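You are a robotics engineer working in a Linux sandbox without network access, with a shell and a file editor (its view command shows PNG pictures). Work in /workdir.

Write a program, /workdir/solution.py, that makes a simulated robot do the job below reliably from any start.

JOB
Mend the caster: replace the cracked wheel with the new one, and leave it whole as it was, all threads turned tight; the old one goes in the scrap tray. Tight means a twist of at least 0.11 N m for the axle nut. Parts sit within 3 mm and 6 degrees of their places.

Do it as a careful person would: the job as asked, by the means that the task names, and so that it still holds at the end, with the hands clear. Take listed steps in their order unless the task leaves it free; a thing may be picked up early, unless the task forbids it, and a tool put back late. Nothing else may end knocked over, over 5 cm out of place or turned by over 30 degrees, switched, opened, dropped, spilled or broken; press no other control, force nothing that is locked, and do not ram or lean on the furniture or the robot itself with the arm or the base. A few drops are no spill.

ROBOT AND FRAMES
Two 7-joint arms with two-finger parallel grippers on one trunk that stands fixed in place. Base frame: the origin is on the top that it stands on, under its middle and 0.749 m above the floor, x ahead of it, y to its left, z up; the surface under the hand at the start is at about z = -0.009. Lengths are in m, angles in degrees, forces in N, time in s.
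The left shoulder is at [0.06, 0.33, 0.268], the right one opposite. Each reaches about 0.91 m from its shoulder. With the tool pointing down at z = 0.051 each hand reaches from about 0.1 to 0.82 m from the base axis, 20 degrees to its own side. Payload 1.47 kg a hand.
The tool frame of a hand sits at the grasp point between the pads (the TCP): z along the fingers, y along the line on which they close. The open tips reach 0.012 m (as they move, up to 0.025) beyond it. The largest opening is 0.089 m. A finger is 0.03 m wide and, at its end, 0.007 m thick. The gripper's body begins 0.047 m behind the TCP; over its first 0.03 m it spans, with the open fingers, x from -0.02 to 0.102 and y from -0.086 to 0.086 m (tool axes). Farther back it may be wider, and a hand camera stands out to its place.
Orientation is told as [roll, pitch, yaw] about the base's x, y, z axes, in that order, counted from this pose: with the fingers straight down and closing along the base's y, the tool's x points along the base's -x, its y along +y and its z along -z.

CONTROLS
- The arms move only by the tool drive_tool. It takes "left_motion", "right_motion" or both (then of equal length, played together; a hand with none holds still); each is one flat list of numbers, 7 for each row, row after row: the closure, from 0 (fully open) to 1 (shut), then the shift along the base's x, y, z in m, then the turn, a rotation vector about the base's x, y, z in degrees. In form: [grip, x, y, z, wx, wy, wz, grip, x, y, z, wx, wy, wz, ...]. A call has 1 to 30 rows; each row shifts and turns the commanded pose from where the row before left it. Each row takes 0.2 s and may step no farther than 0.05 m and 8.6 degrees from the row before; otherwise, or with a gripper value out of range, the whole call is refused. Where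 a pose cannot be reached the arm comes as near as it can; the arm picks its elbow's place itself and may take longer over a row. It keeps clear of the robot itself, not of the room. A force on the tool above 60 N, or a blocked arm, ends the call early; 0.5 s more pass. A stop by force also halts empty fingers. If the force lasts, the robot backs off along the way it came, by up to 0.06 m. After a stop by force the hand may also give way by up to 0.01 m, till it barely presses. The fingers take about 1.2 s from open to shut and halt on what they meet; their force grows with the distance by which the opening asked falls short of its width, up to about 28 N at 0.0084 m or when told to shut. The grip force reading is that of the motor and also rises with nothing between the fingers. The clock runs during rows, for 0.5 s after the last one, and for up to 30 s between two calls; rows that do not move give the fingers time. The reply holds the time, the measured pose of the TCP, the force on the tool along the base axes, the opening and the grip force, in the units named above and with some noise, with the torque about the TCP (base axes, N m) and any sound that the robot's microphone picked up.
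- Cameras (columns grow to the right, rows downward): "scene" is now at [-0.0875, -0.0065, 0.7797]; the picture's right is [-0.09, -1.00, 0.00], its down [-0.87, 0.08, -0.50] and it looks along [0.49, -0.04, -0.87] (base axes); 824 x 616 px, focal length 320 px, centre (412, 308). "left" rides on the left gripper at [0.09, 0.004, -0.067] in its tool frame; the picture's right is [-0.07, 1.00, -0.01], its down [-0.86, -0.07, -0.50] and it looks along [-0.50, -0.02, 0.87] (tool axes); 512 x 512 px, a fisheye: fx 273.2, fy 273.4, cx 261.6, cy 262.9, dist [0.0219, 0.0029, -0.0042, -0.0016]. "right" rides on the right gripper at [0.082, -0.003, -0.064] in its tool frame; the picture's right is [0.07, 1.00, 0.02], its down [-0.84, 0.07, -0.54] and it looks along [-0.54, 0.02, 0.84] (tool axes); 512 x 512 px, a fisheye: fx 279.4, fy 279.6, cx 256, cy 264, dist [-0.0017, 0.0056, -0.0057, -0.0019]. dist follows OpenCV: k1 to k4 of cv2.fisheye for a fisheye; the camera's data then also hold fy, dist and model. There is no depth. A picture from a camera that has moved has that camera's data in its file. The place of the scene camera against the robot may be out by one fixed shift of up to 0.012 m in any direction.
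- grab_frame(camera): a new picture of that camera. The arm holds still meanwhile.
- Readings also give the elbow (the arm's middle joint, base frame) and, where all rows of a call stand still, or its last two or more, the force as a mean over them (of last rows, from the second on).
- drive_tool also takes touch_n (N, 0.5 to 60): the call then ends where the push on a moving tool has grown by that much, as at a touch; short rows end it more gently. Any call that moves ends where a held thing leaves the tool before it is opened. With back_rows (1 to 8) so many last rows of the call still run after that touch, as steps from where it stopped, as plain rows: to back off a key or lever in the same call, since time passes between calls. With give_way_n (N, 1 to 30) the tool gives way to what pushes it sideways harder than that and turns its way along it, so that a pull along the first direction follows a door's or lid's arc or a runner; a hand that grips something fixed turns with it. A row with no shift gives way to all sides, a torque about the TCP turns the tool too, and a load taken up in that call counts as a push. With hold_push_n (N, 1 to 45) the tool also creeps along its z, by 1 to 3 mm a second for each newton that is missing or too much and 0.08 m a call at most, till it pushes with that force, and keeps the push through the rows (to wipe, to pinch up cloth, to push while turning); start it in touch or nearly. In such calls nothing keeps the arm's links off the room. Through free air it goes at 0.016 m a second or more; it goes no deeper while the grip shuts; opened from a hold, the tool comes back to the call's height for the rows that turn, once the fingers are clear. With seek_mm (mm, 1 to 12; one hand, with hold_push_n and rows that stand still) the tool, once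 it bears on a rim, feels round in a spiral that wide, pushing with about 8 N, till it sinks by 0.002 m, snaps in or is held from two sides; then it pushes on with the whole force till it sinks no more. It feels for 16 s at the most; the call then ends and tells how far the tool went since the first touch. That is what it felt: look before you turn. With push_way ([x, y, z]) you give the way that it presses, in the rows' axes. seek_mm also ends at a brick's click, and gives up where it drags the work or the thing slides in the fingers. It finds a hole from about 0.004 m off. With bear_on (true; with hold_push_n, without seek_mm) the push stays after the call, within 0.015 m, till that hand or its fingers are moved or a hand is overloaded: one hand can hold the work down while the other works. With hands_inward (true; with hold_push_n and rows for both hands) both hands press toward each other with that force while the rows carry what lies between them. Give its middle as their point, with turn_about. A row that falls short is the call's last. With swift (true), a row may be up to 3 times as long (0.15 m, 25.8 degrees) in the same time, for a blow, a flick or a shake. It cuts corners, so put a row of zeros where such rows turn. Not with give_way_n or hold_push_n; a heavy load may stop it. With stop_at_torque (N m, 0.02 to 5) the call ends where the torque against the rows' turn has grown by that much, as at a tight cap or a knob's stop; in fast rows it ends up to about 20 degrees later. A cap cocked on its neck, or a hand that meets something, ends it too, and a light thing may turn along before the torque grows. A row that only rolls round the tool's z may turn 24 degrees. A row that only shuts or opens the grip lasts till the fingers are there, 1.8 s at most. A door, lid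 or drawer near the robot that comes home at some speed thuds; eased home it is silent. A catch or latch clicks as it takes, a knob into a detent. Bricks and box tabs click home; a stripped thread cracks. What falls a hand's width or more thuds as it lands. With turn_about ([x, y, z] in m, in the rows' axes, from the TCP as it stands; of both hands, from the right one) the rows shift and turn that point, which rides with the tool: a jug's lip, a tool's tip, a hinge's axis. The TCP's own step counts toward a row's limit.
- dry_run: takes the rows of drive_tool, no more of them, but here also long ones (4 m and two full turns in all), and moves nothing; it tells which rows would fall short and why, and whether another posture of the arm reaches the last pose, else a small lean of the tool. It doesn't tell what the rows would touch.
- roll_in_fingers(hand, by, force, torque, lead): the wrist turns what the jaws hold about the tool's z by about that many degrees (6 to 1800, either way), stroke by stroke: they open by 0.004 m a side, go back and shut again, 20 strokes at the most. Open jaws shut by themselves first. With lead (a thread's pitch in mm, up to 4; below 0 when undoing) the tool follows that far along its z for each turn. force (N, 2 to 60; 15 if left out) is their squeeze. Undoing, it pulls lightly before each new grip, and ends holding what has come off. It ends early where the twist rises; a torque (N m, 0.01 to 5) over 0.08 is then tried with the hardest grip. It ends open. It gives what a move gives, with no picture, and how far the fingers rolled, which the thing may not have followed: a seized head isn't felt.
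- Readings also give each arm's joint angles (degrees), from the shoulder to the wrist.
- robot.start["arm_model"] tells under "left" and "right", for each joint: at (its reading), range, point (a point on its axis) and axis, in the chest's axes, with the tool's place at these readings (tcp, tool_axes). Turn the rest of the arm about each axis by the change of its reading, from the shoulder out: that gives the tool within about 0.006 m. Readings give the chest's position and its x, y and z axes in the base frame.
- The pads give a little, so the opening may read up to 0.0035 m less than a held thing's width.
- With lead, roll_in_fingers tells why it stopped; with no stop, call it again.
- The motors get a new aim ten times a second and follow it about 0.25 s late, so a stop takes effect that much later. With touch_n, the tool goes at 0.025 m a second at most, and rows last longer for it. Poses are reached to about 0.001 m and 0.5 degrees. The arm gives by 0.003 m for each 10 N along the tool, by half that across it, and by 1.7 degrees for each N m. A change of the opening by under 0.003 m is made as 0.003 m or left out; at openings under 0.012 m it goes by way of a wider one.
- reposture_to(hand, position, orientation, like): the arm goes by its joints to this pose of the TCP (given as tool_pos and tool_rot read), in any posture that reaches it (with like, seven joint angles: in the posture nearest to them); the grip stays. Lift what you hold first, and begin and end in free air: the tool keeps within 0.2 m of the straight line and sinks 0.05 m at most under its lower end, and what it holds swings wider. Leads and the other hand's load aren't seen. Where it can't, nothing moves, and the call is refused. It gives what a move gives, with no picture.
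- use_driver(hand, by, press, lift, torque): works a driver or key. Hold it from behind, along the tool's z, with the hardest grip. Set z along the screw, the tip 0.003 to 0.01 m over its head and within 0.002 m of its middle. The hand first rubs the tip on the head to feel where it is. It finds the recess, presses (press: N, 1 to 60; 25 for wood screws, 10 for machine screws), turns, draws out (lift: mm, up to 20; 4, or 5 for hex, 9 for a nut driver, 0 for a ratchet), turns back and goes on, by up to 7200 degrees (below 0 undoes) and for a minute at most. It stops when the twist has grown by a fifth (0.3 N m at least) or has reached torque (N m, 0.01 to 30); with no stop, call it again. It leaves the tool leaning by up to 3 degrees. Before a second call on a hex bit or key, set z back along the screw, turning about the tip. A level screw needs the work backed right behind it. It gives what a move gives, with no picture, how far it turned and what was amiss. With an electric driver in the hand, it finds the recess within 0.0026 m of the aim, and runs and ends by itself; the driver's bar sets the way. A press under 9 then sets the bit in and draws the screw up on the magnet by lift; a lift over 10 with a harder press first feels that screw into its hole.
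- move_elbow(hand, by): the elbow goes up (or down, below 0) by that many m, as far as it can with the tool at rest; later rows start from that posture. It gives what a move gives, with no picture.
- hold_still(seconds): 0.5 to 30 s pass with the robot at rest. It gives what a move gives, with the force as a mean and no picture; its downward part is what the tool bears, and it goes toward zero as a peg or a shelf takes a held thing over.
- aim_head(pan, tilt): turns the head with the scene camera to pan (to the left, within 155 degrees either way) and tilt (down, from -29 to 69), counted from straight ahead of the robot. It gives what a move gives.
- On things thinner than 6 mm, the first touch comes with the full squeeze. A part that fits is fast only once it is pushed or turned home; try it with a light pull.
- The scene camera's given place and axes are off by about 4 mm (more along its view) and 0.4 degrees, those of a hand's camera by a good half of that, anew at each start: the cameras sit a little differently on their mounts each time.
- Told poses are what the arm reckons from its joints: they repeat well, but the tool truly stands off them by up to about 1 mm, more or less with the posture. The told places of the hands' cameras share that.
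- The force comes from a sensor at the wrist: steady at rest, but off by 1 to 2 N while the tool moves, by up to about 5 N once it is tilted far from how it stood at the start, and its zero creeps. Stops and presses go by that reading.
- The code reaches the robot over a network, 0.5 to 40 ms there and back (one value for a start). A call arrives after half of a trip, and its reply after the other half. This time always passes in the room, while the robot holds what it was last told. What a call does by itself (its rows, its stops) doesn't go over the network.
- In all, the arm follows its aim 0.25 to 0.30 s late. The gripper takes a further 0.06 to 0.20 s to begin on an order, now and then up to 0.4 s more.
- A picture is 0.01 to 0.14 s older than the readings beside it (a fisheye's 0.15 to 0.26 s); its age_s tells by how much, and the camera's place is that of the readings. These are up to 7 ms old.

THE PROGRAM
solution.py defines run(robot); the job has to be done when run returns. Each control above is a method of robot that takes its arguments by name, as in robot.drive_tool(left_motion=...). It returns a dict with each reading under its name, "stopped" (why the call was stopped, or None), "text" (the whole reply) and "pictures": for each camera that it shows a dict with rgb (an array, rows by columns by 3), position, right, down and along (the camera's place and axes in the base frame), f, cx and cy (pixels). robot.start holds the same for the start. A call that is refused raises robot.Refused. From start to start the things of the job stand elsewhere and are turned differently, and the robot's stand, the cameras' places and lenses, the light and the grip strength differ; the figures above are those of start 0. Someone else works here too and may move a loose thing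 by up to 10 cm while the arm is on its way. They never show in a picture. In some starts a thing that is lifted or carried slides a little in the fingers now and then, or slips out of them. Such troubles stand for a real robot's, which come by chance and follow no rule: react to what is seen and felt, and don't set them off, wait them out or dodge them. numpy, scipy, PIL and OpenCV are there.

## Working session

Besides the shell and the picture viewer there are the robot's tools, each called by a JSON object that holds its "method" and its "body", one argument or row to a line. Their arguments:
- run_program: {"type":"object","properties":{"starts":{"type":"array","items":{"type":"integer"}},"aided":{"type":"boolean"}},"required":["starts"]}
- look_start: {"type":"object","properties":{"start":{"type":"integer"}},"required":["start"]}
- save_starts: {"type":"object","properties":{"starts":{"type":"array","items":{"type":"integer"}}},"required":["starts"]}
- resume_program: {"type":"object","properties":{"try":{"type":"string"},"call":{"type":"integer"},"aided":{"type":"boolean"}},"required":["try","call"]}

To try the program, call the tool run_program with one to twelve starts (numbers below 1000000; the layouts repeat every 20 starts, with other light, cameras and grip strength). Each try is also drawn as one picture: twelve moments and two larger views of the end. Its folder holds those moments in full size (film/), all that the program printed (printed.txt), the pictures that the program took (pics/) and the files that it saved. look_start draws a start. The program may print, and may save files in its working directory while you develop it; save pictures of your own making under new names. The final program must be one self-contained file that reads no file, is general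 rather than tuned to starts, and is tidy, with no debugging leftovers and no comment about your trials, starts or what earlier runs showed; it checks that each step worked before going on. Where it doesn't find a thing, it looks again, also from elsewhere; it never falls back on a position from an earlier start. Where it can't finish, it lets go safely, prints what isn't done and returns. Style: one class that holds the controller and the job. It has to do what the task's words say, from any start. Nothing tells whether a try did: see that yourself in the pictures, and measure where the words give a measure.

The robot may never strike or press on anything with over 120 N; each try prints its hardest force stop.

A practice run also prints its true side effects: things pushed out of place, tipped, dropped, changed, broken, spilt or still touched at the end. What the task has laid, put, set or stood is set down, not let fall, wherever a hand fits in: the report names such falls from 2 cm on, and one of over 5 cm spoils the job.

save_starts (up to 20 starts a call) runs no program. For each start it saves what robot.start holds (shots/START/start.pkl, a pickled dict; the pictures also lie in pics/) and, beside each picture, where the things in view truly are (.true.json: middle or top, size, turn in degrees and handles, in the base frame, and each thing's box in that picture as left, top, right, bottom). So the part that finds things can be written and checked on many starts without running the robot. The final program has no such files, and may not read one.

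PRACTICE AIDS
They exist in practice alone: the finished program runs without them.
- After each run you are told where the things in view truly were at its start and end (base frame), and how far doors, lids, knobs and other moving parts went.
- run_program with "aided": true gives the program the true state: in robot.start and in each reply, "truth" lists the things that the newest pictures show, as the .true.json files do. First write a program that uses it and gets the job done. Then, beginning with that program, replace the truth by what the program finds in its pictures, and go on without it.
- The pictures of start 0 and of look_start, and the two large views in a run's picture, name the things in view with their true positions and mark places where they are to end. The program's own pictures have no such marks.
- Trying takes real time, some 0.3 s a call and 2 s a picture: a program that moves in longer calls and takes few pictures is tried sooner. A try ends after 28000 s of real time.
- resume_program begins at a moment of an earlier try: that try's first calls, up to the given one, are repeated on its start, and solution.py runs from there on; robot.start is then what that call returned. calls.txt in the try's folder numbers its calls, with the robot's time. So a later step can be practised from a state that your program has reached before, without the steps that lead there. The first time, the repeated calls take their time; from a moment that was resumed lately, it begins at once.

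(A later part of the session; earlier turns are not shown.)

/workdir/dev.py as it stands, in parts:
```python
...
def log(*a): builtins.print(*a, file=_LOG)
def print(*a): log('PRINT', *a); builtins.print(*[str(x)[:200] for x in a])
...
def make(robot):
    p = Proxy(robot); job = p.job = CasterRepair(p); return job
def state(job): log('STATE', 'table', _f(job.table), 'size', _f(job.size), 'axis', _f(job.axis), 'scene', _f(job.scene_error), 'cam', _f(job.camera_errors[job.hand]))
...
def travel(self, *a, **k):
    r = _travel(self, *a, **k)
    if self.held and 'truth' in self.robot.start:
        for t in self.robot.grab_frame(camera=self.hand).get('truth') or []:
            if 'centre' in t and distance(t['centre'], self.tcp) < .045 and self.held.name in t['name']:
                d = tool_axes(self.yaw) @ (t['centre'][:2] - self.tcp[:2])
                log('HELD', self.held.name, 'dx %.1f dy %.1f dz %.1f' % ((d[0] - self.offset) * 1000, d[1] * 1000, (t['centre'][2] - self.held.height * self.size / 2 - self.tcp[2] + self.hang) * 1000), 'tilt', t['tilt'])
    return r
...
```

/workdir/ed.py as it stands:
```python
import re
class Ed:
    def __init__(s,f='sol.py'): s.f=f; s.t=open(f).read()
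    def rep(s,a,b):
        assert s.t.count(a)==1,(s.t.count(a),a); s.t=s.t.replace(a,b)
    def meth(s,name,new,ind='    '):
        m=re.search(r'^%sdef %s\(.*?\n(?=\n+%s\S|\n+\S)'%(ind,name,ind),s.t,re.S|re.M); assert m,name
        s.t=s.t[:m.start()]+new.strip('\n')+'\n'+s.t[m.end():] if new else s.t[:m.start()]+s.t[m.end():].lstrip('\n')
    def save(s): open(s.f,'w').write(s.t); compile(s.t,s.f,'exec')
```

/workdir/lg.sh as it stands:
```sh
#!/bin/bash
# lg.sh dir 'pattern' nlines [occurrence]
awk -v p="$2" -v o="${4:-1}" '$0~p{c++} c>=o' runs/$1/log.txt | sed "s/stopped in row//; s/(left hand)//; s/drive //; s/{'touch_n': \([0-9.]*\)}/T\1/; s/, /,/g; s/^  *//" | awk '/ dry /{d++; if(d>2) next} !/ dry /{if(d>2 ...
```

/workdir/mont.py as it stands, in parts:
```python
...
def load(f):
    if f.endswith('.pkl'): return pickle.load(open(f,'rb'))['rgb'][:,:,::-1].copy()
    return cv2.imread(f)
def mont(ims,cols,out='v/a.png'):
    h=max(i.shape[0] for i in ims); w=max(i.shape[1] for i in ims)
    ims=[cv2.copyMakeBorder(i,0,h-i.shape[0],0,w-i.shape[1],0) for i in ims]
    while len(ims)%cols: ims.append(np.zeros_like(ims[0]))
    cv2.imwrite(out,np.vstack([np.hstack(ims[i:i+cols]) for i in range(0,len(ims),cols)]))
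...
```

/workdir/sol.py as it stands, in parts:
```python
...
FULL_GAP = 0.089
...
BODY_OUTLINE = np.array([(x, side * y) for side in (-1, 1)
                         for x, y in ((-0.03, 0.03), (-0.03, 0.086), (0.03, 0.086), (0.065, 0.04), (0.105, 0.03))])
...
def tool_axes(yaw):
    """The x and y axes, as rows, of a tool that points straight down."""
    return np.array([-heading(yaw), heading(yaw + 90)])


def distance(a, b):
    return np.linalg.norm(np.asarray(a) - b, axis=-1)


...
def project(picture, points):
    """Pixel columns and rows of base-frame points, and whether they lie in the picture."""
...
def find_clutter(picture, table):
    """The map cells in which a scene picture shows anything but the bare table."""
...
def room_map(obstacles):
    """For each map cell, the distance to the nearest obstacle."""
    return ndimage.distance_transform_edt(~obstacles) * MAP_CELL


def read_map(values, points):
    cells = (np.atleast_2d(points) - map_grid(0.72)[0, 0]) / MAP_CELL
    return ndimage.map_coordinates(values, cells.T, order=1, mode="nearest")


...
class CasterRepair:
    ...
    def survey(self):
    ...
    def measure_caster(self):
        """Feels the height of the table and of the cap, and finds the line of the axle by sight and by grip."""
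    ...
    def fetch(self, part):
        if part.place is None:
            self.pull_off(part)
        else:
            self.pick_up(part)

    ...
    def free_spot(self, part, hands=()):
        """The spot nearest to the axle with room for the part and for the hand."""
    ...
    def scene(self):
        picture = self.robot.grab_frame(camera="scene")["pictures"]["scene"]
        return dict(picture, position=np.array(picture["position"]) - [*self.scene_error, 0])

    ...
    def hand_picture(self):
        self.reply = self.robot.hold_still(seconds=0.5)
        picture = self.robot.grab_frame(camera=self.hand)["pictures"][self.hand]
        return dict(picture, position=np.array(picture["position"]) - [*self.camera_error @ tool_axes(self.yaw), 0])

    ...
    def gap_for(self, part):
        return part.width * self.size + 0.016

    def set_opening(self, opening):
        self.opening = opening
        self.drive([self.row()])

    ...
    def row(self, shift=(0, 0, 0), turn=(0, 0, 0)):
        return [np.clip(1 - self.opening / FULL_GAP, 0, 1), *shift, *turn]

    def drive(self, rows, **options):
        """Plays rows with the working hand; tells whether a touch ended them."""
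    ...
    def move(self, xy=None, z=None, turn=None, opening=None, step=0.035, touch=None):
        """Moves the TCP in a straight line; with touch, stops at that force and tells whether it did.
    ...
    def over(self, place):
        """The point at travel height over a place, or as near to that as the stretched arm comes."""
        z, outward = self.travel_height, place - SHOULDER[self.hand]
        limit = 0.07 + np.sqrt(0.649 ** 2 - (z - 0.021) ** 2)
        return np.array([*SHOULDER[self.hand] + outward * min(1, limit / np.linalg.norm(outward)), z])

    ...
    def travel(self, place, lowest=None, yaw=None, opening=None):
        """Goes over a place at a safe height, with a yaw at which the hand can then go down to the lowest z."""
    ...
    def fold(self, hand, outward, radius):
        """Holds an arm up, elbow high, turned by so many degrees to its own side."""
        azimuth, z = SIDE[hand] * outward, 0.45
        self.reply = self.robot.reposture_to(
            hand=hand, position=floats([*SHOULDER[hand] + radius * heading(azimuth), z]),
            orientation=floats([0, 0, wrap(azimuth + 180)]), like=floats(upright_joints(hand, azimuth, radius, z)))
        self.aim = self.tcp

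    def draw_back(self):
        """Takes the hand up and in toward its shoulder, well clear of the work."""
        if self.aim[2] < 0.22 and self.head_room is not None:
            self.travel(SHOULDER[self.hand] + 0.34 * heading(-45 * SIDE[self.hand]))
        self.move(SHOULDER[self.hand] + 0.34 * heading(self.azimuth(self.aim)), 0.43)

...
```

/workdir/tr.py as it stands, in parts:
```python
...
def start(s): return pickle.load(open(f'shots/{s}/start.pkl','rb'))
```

View /workdir/v/a.png

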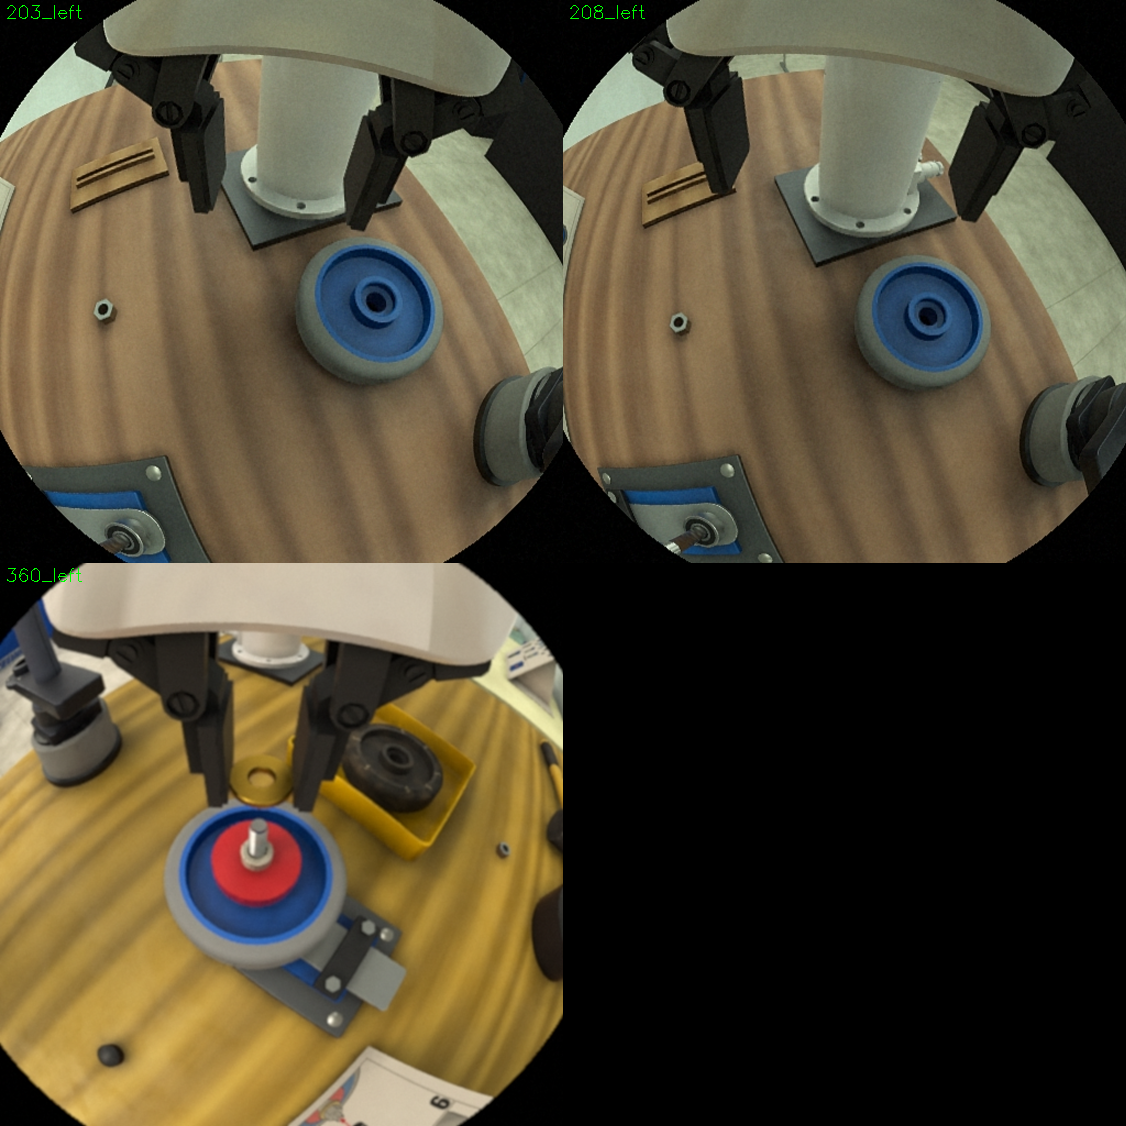

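```bash
cd /workdir && W=130 ./lg.sh 017_start23 '> survey' 22; for d in runs/017_*; do awk '/> measure_caster/{exit} /pic .* scene/{c++} END{printf "%d ", c}' $d/log.txt; done; diff <(sed -n 1,860p solution.py) sol.py | head -30
```

```text
> survey ()
#1  t 1.2 [0.3928,-0.26,0.4301] [-0.1,0.0,0.1] F [0.1,0.1,-0.1] M [-0.01,0.0,0.0] g 0.0889  
#2  t 2.8 [0.3472,0.1484,0.4293] [0.0,-0.1,0.1] F [0.5,0.2,-0.2] M [-0.02,0.08,0.0] g 0.0889  
#3 repos  t 7.3 [0.3471,0.1482,0.4301] [0.1,0.0,0.1] F [0.4,0.2,-0.1] M [-0.03,0.05,0.0] g 0.0889  
#4 repos  t 9.0 [0.3472,0.1482,0.4301] [0.1,0.0,0.1] F [0.5,0.2,-0.1] M [-0.01,0.07,0.0] g 0.0889  
#5 repos  t 12.7 [0.3981,0.2069,0.4495] [0.1,-0.1,160.2] F [-0.1,0.2,0.0] M [-0.04,-0.01,-0.01] g 0.0889  
#6 aim_h  t 13.8 [0.398,0.2068,0.4497] [0.0,0.0,159.9] F [-0.3,0.4,0.1] M [-0.05,-0.04,0.0] g 0.0889  
#7 pic 1 scene
T new wheel [-0.011,-0.178,0.005] yaw -75.0 tilt 0 [-0.01,0.021]
T thread guard [0.188,-0.118,0.066] yaw -95.0 tilt 0 [0.061,0.072]
T axle spacer [0.188,-0.118,0.076] yaw -95.0 tilt 0 [0.072,0.081]
T thick washer [0.188,-0.118,0.083] yaw -95.0 tilt 0 [0.081,0.085]
T axle nut [0.188,-0.118,0.091] yaw -95.0 tilt 0 [0.085,0.096]
T axle cap [0.188,-0.118,0.105] yaw -95.0 tilt 0 [0.098,0.113]
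T cracked wheel [0.188,-0.118,0.045] yaw -95.0 tilt 0 [0.029,0.06]
T scrap [0.237,0.103,-0.006] yaw -88.0 tilt None None
#8 repos  t 14.9 [0.3981,0.2068,0.4497] [0.0,0.0,159.9] F [-0.1,0.2,0.4] M [-0.02,-0.01,0.0] g 0.0889  
> measure_caster ()
#9  t 16.9 [0.3981,0.2068,0.4495] [0.0,0.0,159.9] F [-0.1,0.4,0.0] M [-0.06,-0.02,0.0] g 0.0  
> free_spot (cap)
#10 pic 2 scene
< free_spot [0.362,-0.044]
1 1 1 1 1 1 1 1 1 1 1 1 860a861,883
>         self.reply = self.robot.reposture_to(
>             hand=hand, position=floats([*SHOULDER[hand] + radius * heading(azimuth), z]),
>             orientation=floats([0, 0, wrap(azimuth + 180)]), like=floats(upright_joints(hand, azimuth, radius, z)))
>         self.aim = self.tcp
> 
>     def draw_back(self):
>         """Takes the hand up and in toward its shoulder, well clear of the work."""
>         if self.aim[2] < 0.22 and self.head_room is not None:
>             self.travel(SHOULDER[self.hand] + 0.34 * heading(-45 * SIDE[self.hand]))
>         self.move(SHOULDER[self.hand] + 0.34 * heading(self.azimuth(self.aim)), 0.43)
> 
>     def take_up_station(self, worker):
>         """Turns the other arm to the back and makes this one the working arm."""
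>         for self.hand in (OTHER[worker], worker):
>             self.aim, self.opening = self.tcp, self.gap
>             self.draw_back()
>         for hand, stops, radius in ((OTHER[worker], (120, 172), 0.48), (worker, (-20,), 0.36)):
>             for outward in stops:
>                 self.fold(hand, outward, radius)
> 
> 
> def run(robot):
>     CasterRepair(robot).run()
```

```bash
cd /workdir && cp sol.py sol_v1.py && python3 - <<'EOF'
from ed import Ed
e=Ed()
e.rep("for force in (20, 32, 46):","for force in (20, 32, 45):")
e.rep('''        self.head_room = None  # map of the distances to tall things
''','''        self.clutter = None  # map of what stood on the table at the start
        self.head_room = None  # map of the distances to tall things
''')
e.rep('''        self.map_tall_things(picture)
''','''        self.clutter = find_clutter(picture, self.table)
        self.map_tall_things()
''')
e.rep("def map_tall_things(self, picture):","def map_tall_things(self):")
e.rep('np.pad(find_clutter(picture, self.table), 3, "edge")','np.pad(self.clutter, 3, "edge")')
e.rep('''        margins = [room_map(find_clutter(self.scene(), self.table)) - max(part.radius + 0.02, part.width / 2 + 0.045),
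''','''        margins = [room_map(self.clutter_now()) - max(part.radius + 0.02, part.width / 2 + 0.045),
''')
e.rep('''    def map_tall_things(self):''','''    def clutter_now(self):
        """What stands on the table; where the arm hides it, what stood there at the start."""
        clutter = find_clutter(self.scene(), self.table)
        labels, _ = ndimage.label(clutter)
        return np.where(labels == np.argmax(np.bincount(labels[clutter])), self.clutter, clutter)

    def map_tall_things(self):''')
e.rep('''        def cost(turn):
            outline = place + BODY_OUTLINE @ tool_axes(self.yaw + turn)
            near_tall = np.maximum(0.03 - read_map(self.head_room, outline), 0)
            near_axle = np.maximum(0.075 - distance(outline, self.axis), 0)
            return near_tall.sum() + 3 * near_axle.sum() + abs(turn) * 1e-5
''','''        room = room_map(self.clutter)

        def cost(turn):
            body, fingers = (place + outline @ tool_axes(self.yaw + turn) for outline in (BODY_OUTLINE, FINGER_OUTLINE))
            near_tall = np.maximum(0.03 - read_map(self.head_room, body), 0)
            near_axle = np.maximum(0.075 - distance(body, self.axis), 0)
            near_low = np.maximum(0.01 - read_map(room, fingers), 0) * (read_map(room, place) > 0)
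            return near_tall.sum() + 3 * near_axle.sum() + near_low.sum() + abs(turn) * 1e-5
''')
e.rep('''(0.065, 0.04), (0.105, 0.03))])
''','''(0.065, 0.04), (0.105, 0.03))])
FINGER_OUTLINE = np.array([(x, y) for x in (-0.015, 0.015) for y in (-0.045, -0.025, 0.025, 0.045)])
''')
e.rep("first those that keep the gripper's body clear","first those that keep the gripper clear")
e.save()
EOF
cat > exp.py <<'EOF'

import pickle
def run(robot):
    j=make(robot); rng=np.random.default_rng(int(abs(robot.start['left_tool_pos'][0])*1e4))
    def drop(p,n):
        spot=j.free_spot(p); f=rng.uniform(0.1,1.0); at=j.axis+(spot-j.axis)*f
        j.travel(at); tilt=rng.choice([0,1,1])*rng.uniform(25,55) if p.radius<.05 else 0
        y=np.array([*tool_axes(j.yaw)[1],0]); d=(spot-j.axis)/distance(spot,j.axis)*.02
        j.held=None
        if tilt: j.drive([j.row((0,0,0),y*tilt/7)]*7)
        rows=[j.row((*-d,0))]*3+[j.row((*d,0))]; j.opening=j.gap_for(p); j.drive(rows+[j.row((*d,0))]*3)
        if tilt: j.drive([j.row((0,0,0),-y*tilt/7)]*7)
        j.aim=j.tcp; j.robot.hold_still(seconds=2); j.set_opening(FULL_GAP)
        def truth():
            for cam in (j.hand,'scene'):
                for t in j.robot.grab_frame(camera=cam)['truth']:
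                    if p.name in t['name'] and not(p.name=='bearing' and distance(t['centre'][:2],j.axis)<.01): return t
        t=truth()
        if t is None:
            j.draw_back(); j.fold(j.hand,-20,.36); t=truth()
        if t is None: print(p.name[:3],'lost'); return
        c=np.array(t['centre']); print(p.name[:3],'%d>%d d%d z%d r%d'%(tilt,t['tilt'],1000*distance(c[:2],at),1000*(c[2]-j.table),1000*distance(c[:2],j.axis)))
        aim=c[:2]+rng.uniform(-.04,.04,2)
        j.travel(j.over(aim)[:2]); pics=[]
        for cen,s in ((aim,-.05),(aim,.05),(c[:2],-.05),(c[:2],.05)):
            j.move(j.over(cen+s*tool_axes(j.yaw)[1])[:2]); pics.append(j.hand_picture())
        t=truth() or t
        pickle.dump(dict(pics=pics,t=t,part=p.name,table=j.table,size=j.size,axis=j.axis,aim=aim,tray=j.tray,n=j.robot.n,others=[o.place for o in j.parts if o.place is not None and o is not p]),open('drop%d.pkl'%n,'wb'))
        p.place=c[:2]
    j.survey(); j.measure_caster(); state(j)
    for n,p in enumerate(j.parts):
        try: j.fetch(p); drop(p,n)
        except Exception as ex:
            print(p.name,str(ex)[:60]); log(traceback.format_exc())
            try: j.held=None; j.move(z=j.travel_height+.01,turn=0); j.set_opening(FULL_GAP)
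            except Exception: break
EOF
cat sol.py dev.py exp.py | sed "s/if self.held and 'truth' in self.robot.start:/if False:/" > solution.py; python3 -c "import solution"
```

```text
(no output)
```

{"method": "run_program", "body": {
  "starts": [60,61,62,63,64,65,66,69,70,71],
  "aided": true
}}

```text
start 60: the program ran to its end; ended at 456 s after 240 calls; force stops 0; side effects: cw nut was dropped, not set down; picture: runs/018_start60/film.png
truly, at the start (base frame, m): new wheel middle [0.055, -0.145, 0.006], turned 89.0 degrees; thread guard middle [0.264, -0.085, 0.068], turned -86.0 degrees; axle spacer middle [0.264, -0.085, 0.078], turned -86.0 degrees; thick washer middle [0.264, -0.085, 0.085], turned -86.0 degrees; axle nut middle [0.264, -0.085, 0.093], turned -86.0 degrees; axle cap middle [0.264, -0.085, 0.108], turned -86.0 degrees; cracked wheel middle [0.264, -0.085, 0.046], turned -86.0 degrees; scrap top [0.272, 0.121, -0.005], turned -87.0 degrees; duct tape middle [0.558, 0.083, 0.014], turned -82.0 degrees; scrap tray middle [0.272, 0.121, 0.009], turned -87.0 degrees; caster leaflet middle [0.511, -0.347, 0.123], turned -80.0 degrees; rubber mallet middle [0.533, 0.447, 0.018], turned -59.0 degrees; washer rest middle [0.253, -0.396, -0.002], turned -27.0 degrees
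truly, at the end (base frame, m): new wheel middle [0.429, -0.008, 0.019], turned 102.0 degrees; wheel bearing middle [0.245, -0.114, 0.064], turned 74.0 degrees; thread guard middle [0.477, -0.036, -0.004], turned -61.0 degrees; axle spacer middle [0.317, -0.016, -0.001], turned -153.0 degrees; thick washer middle [0.255, -0.024, 0.004], turned 38.0 degrees; axle nut middle [0.33, 0.001, -0.001], turned 115.0 degrees; axle cap middle [0.419, 0.139, 0.0], turned 85.0 degrees; cracked wheel middle [0.264, -0.085, 0.046], turned -86.0 degrees; scrap top [0.272, 0.122, -0.005], turned -87.0 degrees; duct tape middle [0.558, 0.083, 0.014], turned -82.0 degrees; scrap tray middle [0.272, 0.122, 0.009], turned -87.0 degrees; caster leaflet middle [0.511, -0.347, 0.123], turned -80.0 degrees; rubber mallet middle [0.533, 0.447, 0.018], turned -59.0 degrees
cap 0>88 d168 z8 r273
nut 0>90 d88 z7 r106
was 48>90 d85 z12 r62
spa 50>90 d60 z7 r87
gua lost
bea lost
cracked wheel the cracked wheel was not felt on the axle
new 0>12 d14 z27 r182

start 61: the program ran to its end; ended at 463 s after 281 calls; force stops 0; side effects: cw wheel old was dropped, not set down; the hand isn't clear of cw wheel; picture: runs/018_start61/film.png
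truly, at the start (base frame, m): new wheel middle [0.224, -0.172, 0.015], turned 164.0 degrees; thread guard middle [0.307, -0.015, 0.077], turned -94.0 degrees; thick washer middle [0.307, -0.015, 0.094], turned -94.0 degrees; axle nut middle [0.307, -0.015, 0.102], turned -94.0 degrees; axle cap middle [0.307, -0.015, 0.117], turned -94.0 degrees; cracked wheel middle [0.307, -0.015, 0.055], turned -94.0 degrees; scrap top [0.339, 0.185, 0.004], turned -94.0 degrees; scrap tray middle [0.339, 0.185, 0.018], turned -94.0 degrees; caster leaflet middle [0.522, -0.348, 0.129], turned -107.0 degrees
truly, at the end (base frame, m): wheel bearing middle [0.307, -0.015, 0.038], turned -91.0 degrees; new wheel middle [0.288, -0.003, 0.096], turned -118.0 degrees; wheel bearing middle [0.066, 0.133, 0.012], turned 110.0 degrees; thread guard middle [0.559, 0.109, 0.005], turned -117.0 degrees; axle spacer middle [0.459, -0.008, 0.004], turned -91.0 degrees; thick washer middle [0.334, -0.192, 0.001], turned -74.0 degrees; axle nut middle [0.386, -0.274, 0.005], turned -62.0 degrees; axle cap middle [0.188, 0.058, 0.03], turned 43.0 degrees; cracked wheel middle [0.221, 0.041, 0.019], turned 132.0 degrees; scrap top [0.343, 0.191, 0.004], turned -95.0 degrees; scrap tray middle [0.343, 0.191, 0.018], turned -95.0 degrees; washer rest middle [0.267, -0.37, 0.007], turned -46.0 degrees; caster leaflet middle [0.522, -0.348, 0.129], turned -107.0 degrees; duct tape middle [0.631, 0.178, 0.023], turned -81.0 degrees
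cap 0>92 d20 z68 r34
nut 36>180 d170 z5 r270
was 27>180 d106 z1 r179
spa 40>0 d59 z4 r152
gua 37>0 d143 z5 r280
bea 26>180 d18 z78 r51
cra 0>4 d23 z19 r102
new 0>80 d38 z107 r17

start 62: the program ran to its end; ended at 493 s after 248 calls; force stops 0; side effects: cw wheel was dropped, not set down; picture: runs/018_start62/film.png
truly, at the start (base frame, m): new wheel middle [0.065, -0.157, 0.008], turned -106.0 degrees; thread guard middle [0.222, -0.14, 0.07], turned -85.0 degrees; thick washer middle [0.222, -0.14, 0.086], turned -85.0 degrees; axle nut middle [0.222, -0.14, 0.094], turned -85.0 degrees; axle cap middle [0.222, -0.14, 0.109], turned -85.0 degrees; cracked wheel middle [0.222, -0.14, 0.047], turned -85.0 degrees; scrap top [0.22, 0.106, -0.004], turned -81.0 degrees; caster leaflet middle [0.46, -0.36, 0.124], turned -85.0 degrees; duct tape middle [0.51, 0.09, 0.017], turned -32.0 degrees; scrap tray middle [0.22, 0.106, 0.01], turned -81.0 degrees
truly, at the end (base frame, m): wheel bearing middle [0.222, -0.14, 0.031], turned -83.0 degrees; new wheel middle [0.435, 0.013, 0.022], turned -98.0 degrees; thread guard middle [0.348, 0.166, -0.002], turned 161.0 degrees; axle spacer middle [0.479, -0.025, -0.003], turned 151.0 degrees; thick washer middle [0.344, 0.021, -0.006], turned -120.0 degrees; axle nut middle [0.212, -0.055, -0.002], turned 98.0 degrees; axle cap middle [0.461, -0.087, 0.002], turned -148.0 degrees; cracked wheel middle [0.343, 0.217, 0.028], turned -98.0 degrees; scrap top [0.22, 0.105, -0.004], turned -81.0 degrees; duct tape middle [0.518, 0.099, 0.017], turned -35.0 degrees; scrap tray middle [0.22, 0.105, 0.01], turned -81.0 degrees; rubber mallet middle [0.448, 0.364, 0.021], turned -76.0 degrees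; caster leaflet middle [0.458, -0.373, 0.124], turned -86.0 degrees
cap 0>88 d174 z9 r243
nut 0>0 d73 z5 r84
was 32>0 d130 z1 r200
spa lost
gua lost
bea lost
cra lost
new 0>15 d18 z29 r261

start 63: the program ran to its end; ended at 476 s after 256 calls; force stops 0; side effects: cw wheel was dropped, not set down; picture: runs/018_start63/film.png
truly, at the start (base frame, m): new wheel middle [-0.011, -0.178, 0.005], turned -75.0 degrees; thread guard middle [0.188, -0.118, 0.066], turned -95.0 degrees; thick washer middle [0.188, -0.118, 0.083], turned -95.0 degrees; axle nut middle [0.188, -0.118, 0.091], turned -95.0 degrees; axle cap middle [0.188, -0.118, 0.105], turned -95.0 degrees; cracked wheel middle [0.188, -0.118, 0.045], turned -95.0 degrees; scrap top [0.237, 0.103, -0.006], turned -88.0 degrees; caster leaflet middle [0.402, -0.433, 0.115], turned -80.0 degrees; duct tape middle [0.514, 0.047, 0.015], turned -123.0 degrees; scrap tray middle [0.237, 0.103, 0.008], turned -88.0 degrees; rubber mallet middle [0.538, 0.371, 0.019], turned -72.0 degrees; washer rest middle [0.173, -0.493, -0.002], turned -150.0 degrees
truly, at the end (base frame, m): new wheel middle [0.265, -0.062, 0.041], turned -166.0 degrees; wheel bearing middle [0.218, -0.106, 0.06], turned 110.0 degrees; thread guard middle [0.367, -0.045, 0.004], turned 82.0 degrees; thick washer middle [0.344, -0.01, -0.008], turned 60.0 degrees; axle nut middle [0.395, -0.068, -0.005], turned 8.0 degrees; axle cap middle [0.392, -0.047, -0.002], turned 99.0 degrees; cracked wheel middle [0.188, -0.118, 0.045], turned -97.0 degrees; scrap top [0.237, 0.103, -0.006], turned -88.0 degrees; scrap tray middle [0.237, 0.103, 0.008], turned -88.0 degrees; duct tape middle [0.514, 0.047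, 0.015], turned -123.0 degrees; caster leaflet middle [0.402, -0.433, 0.115], turned -80.0 degrees
cap 35>180 d153 z7 r215
nut 53>0 d77 z4 r213
was 44>0 d106 z1 r189
spa 0>180 d50 z4 r197
gua 0>18 d90 z13 r193
bea 0>90 d10 z70 r34
cracked wheel the cracked wheel was not felt on the axle
new 0>43 d24 z50 r95

start 64: the program ran to its end; ended at 76 s after 124 calls; force stops 0; side effects: none; picture: runs/018_start64/film.png
truly, at the start (base frame, m): new wheel middle [0.18, -0.182, 0.014], turned -93.0 degrees; thread guard middle [0.286, -0.129, 0.073], turned -95.0 degrees; thick washer middle [0.286, -0.129, 0.089], turned -95.0 degrees; axle nut middle [0.286, -0.129, 0.097], turned -95.0 degrees; axle cap middle [0.286, -0.129, 0.111], turned -95.0 degrees; cracked wheel middle [0.286, -0.129, 0.052], turned -95.0 degrees; scrap top [0.332, 0.077, 0.003], turned -87.0 degrees; caster leaflet middle [0.469, -0.465, 0.133], turned -93.0 degrees; scrap tray middle [0.332, 0.077, 0.015], turned -87.0 degrees; washer rest middle [0.218, -0.467, 0.007], turned -45.0 degrees
truly, at the end (base frame, m): new wheel middle [0.18, -0.182, 0.014], turned -93.0 degrees; thread guard middle [0.286, -0.129, 0.073], turned -95.0 degrees; axle spacer middle [0.286, -0.129, 0.083], turned -95.0 degrees; thick washer middle [0.286, -0.129, 0.089], turned -95.0 degrees; axle nut middle [0.286, -0.129, 0.097], turned -95.0 degrees; axle cap middle [0.254, -0.057, 0.008], turned 22.0 degrees; cracked wheel middle [0.286, -0.129, 0.052], turned -95.0 degrees; scrap top [0.332, 0.077, 0.003], turned -87.0 degrees; scrap tray middle [0.332, 0.077, 0.016], turned -87.0 degrees; duct tape middle [0.596, 0.052, 0.025], turned -145.0 degrees
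cap 51>88 d91 z8 r78
cap the left arm does not reach [ 0.23 -0.09]

start 65: the program ran to its end; ended at 525 s after 251 calls; force stops 1, the hardest at 79 N; side effects: cw wheel old was dropped, not set down; cw bearing1 was dropped, not set down; picture: runs/018_start65/film.png
truly, at the start (base frame, m): new wheel middle [0.261, -0.319, 0.008], turned -22.0 degrees; thread guard middle [0.256, -0.128, 0.068], turned -87.0 degrees; thick washer middle [0.256, -0.128, 0.084], turned -87.0 degrees; axle nut middle [0.256, -0.128, 0.092], turned -87.0 degrees; axle cap middle [0.256, -0.128, 0.107], turned -87.0 degrees; cracked wheel middle [0.256, -0.128, 0.047], turned -87.0 degrees; scrap top [0.272, 0.103, -0.003], turned -89.0 degrees; caster leaflet middle [0.565, -0.347, 0.123], turned -90.0 degrees; scrap tray middle [0.272, 0.103, 0.01], turned -89.0 degrees; duct tape middle [0.542, 0.068, 0.018], turned -119.0 degrees; washer rest middle [0.259, -0.499, 0.001], turned -142.0 degrees; rubber mallet middle [0.51, 0.379, 0.02], turned -130.0 degrees
truly, at the end (base frame, m): 
cap 40>43 d340 z4 r439
cap a move was cut short (stopped in row 23 (left hand): the for
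nut 42>90 d224 z7 r262
was 36>180 d24 z1 r179
spa 52>0 d85 z3 r277
gua 30>0 d225 z5 r305
bea lost
cra lost
new lost

start 66: the program ran to its end; ended at 480 s after 329 calls; force stops 0; side effects: cw scrap was pushed out of place; cw nut was dropped, not set down; picture: runs/018_start66/film.png
truly, at the start (base frame, m): new wheel middle [0.317, -0.238, 0.011], turned 97.0 degrees; thread guard middle [0.298, -0.031, 0.074], turned -92.0 degrees; thick washer middle [0.298, -0.031, 0.09], turned -92.0 degrees; axle nut middle [0.298, -0.031, 0.098], turned -92.0 degrees; axle cap middle [0.298, -0.031, 0.114], turned -92.0 degrees; cracked wheel middle [0.298, -0.031, 0.051], turned -92.0 degrees; scrap top [0.33, 0.196, -0.001], turned -96.0 degrees; scrap tray middle [0.33, 0.196, 0.012], turned -96.0 degrees; caster leaflet middle [0.538, -0.297, 0.124], turned -101.0 degrees; rubber mallet middle [0.63, 0.428, 0.024], turned -116.0 degrees; duct tape middle [0.63, 0.112, 0.019], turned -66.0 degrees
truly, at the end (base frame, m): wheel bearing middle [0.298, -0.03, 0.034], turned -92.0 degrees; new wheel middle [0.317, 0.114, 0.028], turned 178.0 degrees; wheel bearing middle [0.521, -0.089, 0.011], turned -155.0 degrees; axle spacer middle [0.147, -0.196, 0.0], turned -64.0 degrees; thick washer middle [0.186, -0.118, -0.003], turned -136.0 degrees; axle nut middle [0.189, -0.068, 0.003], turned -165.0 degrees; axle cap middle [0.451, 0.169, 0.003], turned 29.0 degrees; cracked wheel middle [0.565, 0.009, 0.018], turned -78.0 degrees; scrap top [0.343, 0.266, -0.001], turned -102.0 degrees; scrap tray middle [0.343, 0.266, 0.012], turned -102.0 degrees; duct tape middle [0.63, 0.113, 0.019], turned -66.0 degrees; rubber mallet middle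 [0.63, 0.428, 0.024], turned -116.0 degrees
cap 47>0 d279 z7 r251
nut 40>90 d53 z7 r115
was 28>0 d15 z1 r142
spa 54>0 d130 z4 r224
spacer the left arm does not reach [ 0.12 -0.23]
gua lost
bea lost
cra 0>7 d88 z22 r269
new 0>163 d164 z32 r145

start 69: the program ran to its end; ended at 458 s after 216 calls; force stops 1, the hardest at 64 N; side effects: cw washer was dropped, not set down; picture: runs/018_start69/film.png
truly, at the start (base frame, m): new wheel middle [0.188, -0.21, 0.014], turned 163.0 degrees; thread guard middle [0.222, -0.054, 0.076], turned -96.0 degrees; thick washer middle [0.222, -0.054, 0.093], turned -96.0 degrees; axle nut middle [0.222, -0.054, 0.101], turned -96.0 degrees; axle cap middle [0.222, -0.054, 0.116], turned -96.0 degrees; cracked wheel middle [0.222, -0.054, 0.054], turned -96.0 degrees; scrap top [0.271, 0.154, 0.003], turned -95.0 degrees; caster leaflet middle [0.475, -0.322, 0.141], turned -103.0 degrees; scrap tray middle [0.271, 0.154, 0.016], turned -95.0 degrees; duct tape middle [0.569, 0.078, 0.025], turned -111.0 degrees; washer rest middle [0.208, -0.403, 0.006], turned 113.0 degrees; rubber mallet middle [0.569, 0.355, 0.027], turned -70.0 degrees
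truly, at the end (base frame, m): new wheel middle [0.292, 0.046, 0.042], turned 121.0 degrees; wheel bearing middle [0.222, -0.054, 0.07], turned -70.0 degrees; axle spacer middle [0.257, 0.17, 0.011], turned 23.0 degrees; axle nut middle [0.254, -0.043, 0.063], turned -58.0 degrees; cracked wheel middle [0.222, -0.055, 0.054], turned -124.0 degrees; scrap top [0.27, 0.158, 0.003], turned -95.0 degrees; scrap tray middle [0.27, 0.158, 0.016], turned -95.0 degrees; duct tape middle [0.569, 0.078, 0.025], turned -111.0 degrees; caster leaflet middle [0.475, -0.322, 0.141], turned -103.0 degrees; rubber mallet middle [0.569, 0.355, 0.027], turned -70.0 degrees
cap 0>0 d17 z6 r96
nut 0>0 d6 z63 r35
was lost
spa lost
gua 51>28 d13 z17 r110
bearing a move was cut short (stopped in row 1 (left hand): the forc
cracked wheel the cracked wheel was not felt on the axle
new 0>155 d58 z42 r122

start 70: the program ran to its end; ended at 477 s after 255 calls; force stops 0; side effects: none; picture: runs/018_start70/film.png
truly, at the start (base frame, m): new wheel middle [0.163, -0.093, 0.005], turned 121.0 degrees; thread guard middle [0.278, -0.026, 0.066], turned -93.0 degrees; thick washer middle [0.278, -0.026, 0.082], turned -93.0 degrees; axle nut middle [0.278, -0.026, 0.09], turned -93.0 degrees; axle cap middle [0.278, -0.026, 0.104], turned -93.0 degrees; cracked wheel middle [0.278, -0.026, 0.044], turned -93.0 degrees; scrap top [0.315, 0.183, -0.005], turned -101.0 degrees; caster leaflet middle [0.468, -0.296, 0.119], turned -101.0 degrees; scrap tray middle [0.315, 0.183, 0.009], turned -101.0 degrees; duct tape middle [0.612, 0.119, 0.014], turned -124.0 degrees; rubber mallet middle [0.611, 0.403, 0.019], turned -85.0 degrees
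truly, at the end (base frame, m): new wheel middle [0.498, 0.113, 0.005], turned 111.0 degrees; wheel bearing middle [0.319, -0.002, 0.067], turned -8.0 degrees; thread guard middle [0.284, 0.025, 0.065], turned -167.0 degrees; axle spacer middle [0.416, -0.065, -0.001], turned -108.0 degrees; thick washer middle [0.231, -0.071, -0.003], turned 84.0 degrees; axle nut middle [0.268, -0.181, -0.004], turned 121.0 degrees; axle cap middle [0.287, -0.058, 0.057], turned -21.0 degrees; cracked wheel middle [0.278, -0.027, 0.044], turned -93.0 degrees; scrap top [0.314, 0.185, -0.005], turned -100.0 degrees; scrap tray middle [0.314, 0.185, 0.009], turned -100.0 degrees; duct tape middle [0.612, 0.119, 0.014], turned -124.0 degrees; rubber mallet middle [0.611, 0.403, 0.019], turned -85.0 degrees; caster leaflet middle [0.468, -0.296, 0.119], turned -101.0 degrees
cap 29>90 d24 z66 r34
nut 53>180 d43 z5 r154
was 0>158 d91 z6 r65
spa 0>90 d87 z8 r165
gua 0>180 d43 z74 r51
bea 36>0 d7 z76 r47
cracked wheel the cracked wheel was not felt on the axle
new 0>180 d106 z14 r260

start 71: the program ran to its end; ended at 522 s after 283 calls; force stops 0; side effects: cw scrap was pushed out of place; cw wheel old was dropped, not set down; cw guard was dropped, not set down; picture: runs/018_start71/film.png
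truly, at the start (base frame, m): new wheel middle [0.291, -0.126, 0.013], turned -83.0 degrees; thread guard middle [0.245, 0.031, 0.072], turned -85.0 degrees; axle spacer middle [0.245, 0.031, 0.082], turned -85.0 degrees; thick washer middle [0.245, 0.031, 0.088], turned -85.0 degrees; axle nut middle [0.245, 0.031, 0.096], turned -85.0 degrees; axle cap middle [0.245, 0.031, 0.111], turned -85.0 degrees; cracked wheel middle [0.245, 0.031, 0.051], turned -85.0 degrees; scrap top [0.244, 0.234, 0.002], turned -86.0 degrees; caster leaflet middle [0.483, -0.181, 0.124], turned -87.0 degrees; scrap tray middle [0.244, 0.234, 0.016], turned -86.0 degrees; rubber mallet middle [0.545, 0.559, 0.027], turned -81.0 degrees; duct tape middle [0.543, 0.203, 0.024], turned -29.0 degrees
truly, at the end (base frame, m): wheel bearing middle [0.245, 0.031, 0.035], turned -85.0 degrees; new wheel middle [0.358, 0.245, 0.013], turned -61.0 degrees; wheel bearing middle [0.167, -0.085, 0.006], turned 129.0 degrees; thread guard middle [0.259, 0.115, 0.004], turned 51.0 degrees; axle spacer middle [0.103, -0.117, 0.002], turned -118.0 degrees; thick washer middle [0.222, -0.1, 0.0], turned -86.0 degrees; axle nut middle [0.145, 0.03, 0.003], turned -49.0 degrees; axle cap middle [0.073, -0.145, 0.007], turned 140.0 degrees; cracked wheel middle [0.182, 0.22, 0.037], turned -22.0 degrees; scrap top [0.206, 0.271, 0.002], turned -93.0 degrees; scrap tray middle [0.206, 0.271, 0.016], turned -93.0 degrees; duct tape middle [0.543, 0.203, 0.024], turned -29.0 degrees; rubber mallet middle [0.545, 0.559, 0.027], turned -81.0 degrees
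cap 43>88 d189 z8 r245
nut 37>180 d123 z4 r100
was 35>180 d62 z1 r132
spa 0>0 d49 z3 r204
gua 40>0 d56 z5 r92
bea 36>180 d68 z7 r139
cra 0>157 d148 z40 r197
new 0>0 d35 z14 r242
```

```bash
cd /workdir && cat > t2.py <<'EOF'
from sol import *; import glob,pickle; from mont import mont
ims=[]
for f in sorted(glob.glob('runs/018_*/drop[0-5].pkl'),key=lambda f:f[-5]+f):
    d=pickle.load(open(f,'rb')); p=d['pics'][2]; c=np.array(d['t']['centre'])
    u,v,_=project(p,c); im=cv2.getRectSubPix(p['rgb'][:,:,::-1].copy(),(80,80),(float(u),float(v)))[::-1,::-1]
    im=cv2.resize(im,None,fx=2,fy=2,interpolation=cv2.INTER_CUBIC); cv2.putText(im,'%s %s %d'%(f[14:16],d['part'][:3],d['t']['tilt']),(2,12),0,.45,(0,255,0)); ims.append(im)
mont(ims,8); print(len(ims), d['t'])
EOF
python3 t2.py
```

```text
41 {'name': 'wheel bearing', 'centre': [0.167, -0.085, 0.006], 'size': [0.026, 0.025, 0.015], 'yaw': 129.0, 'tilt': 180, 'foot_top_z': [-0.002, 0.013]}
```

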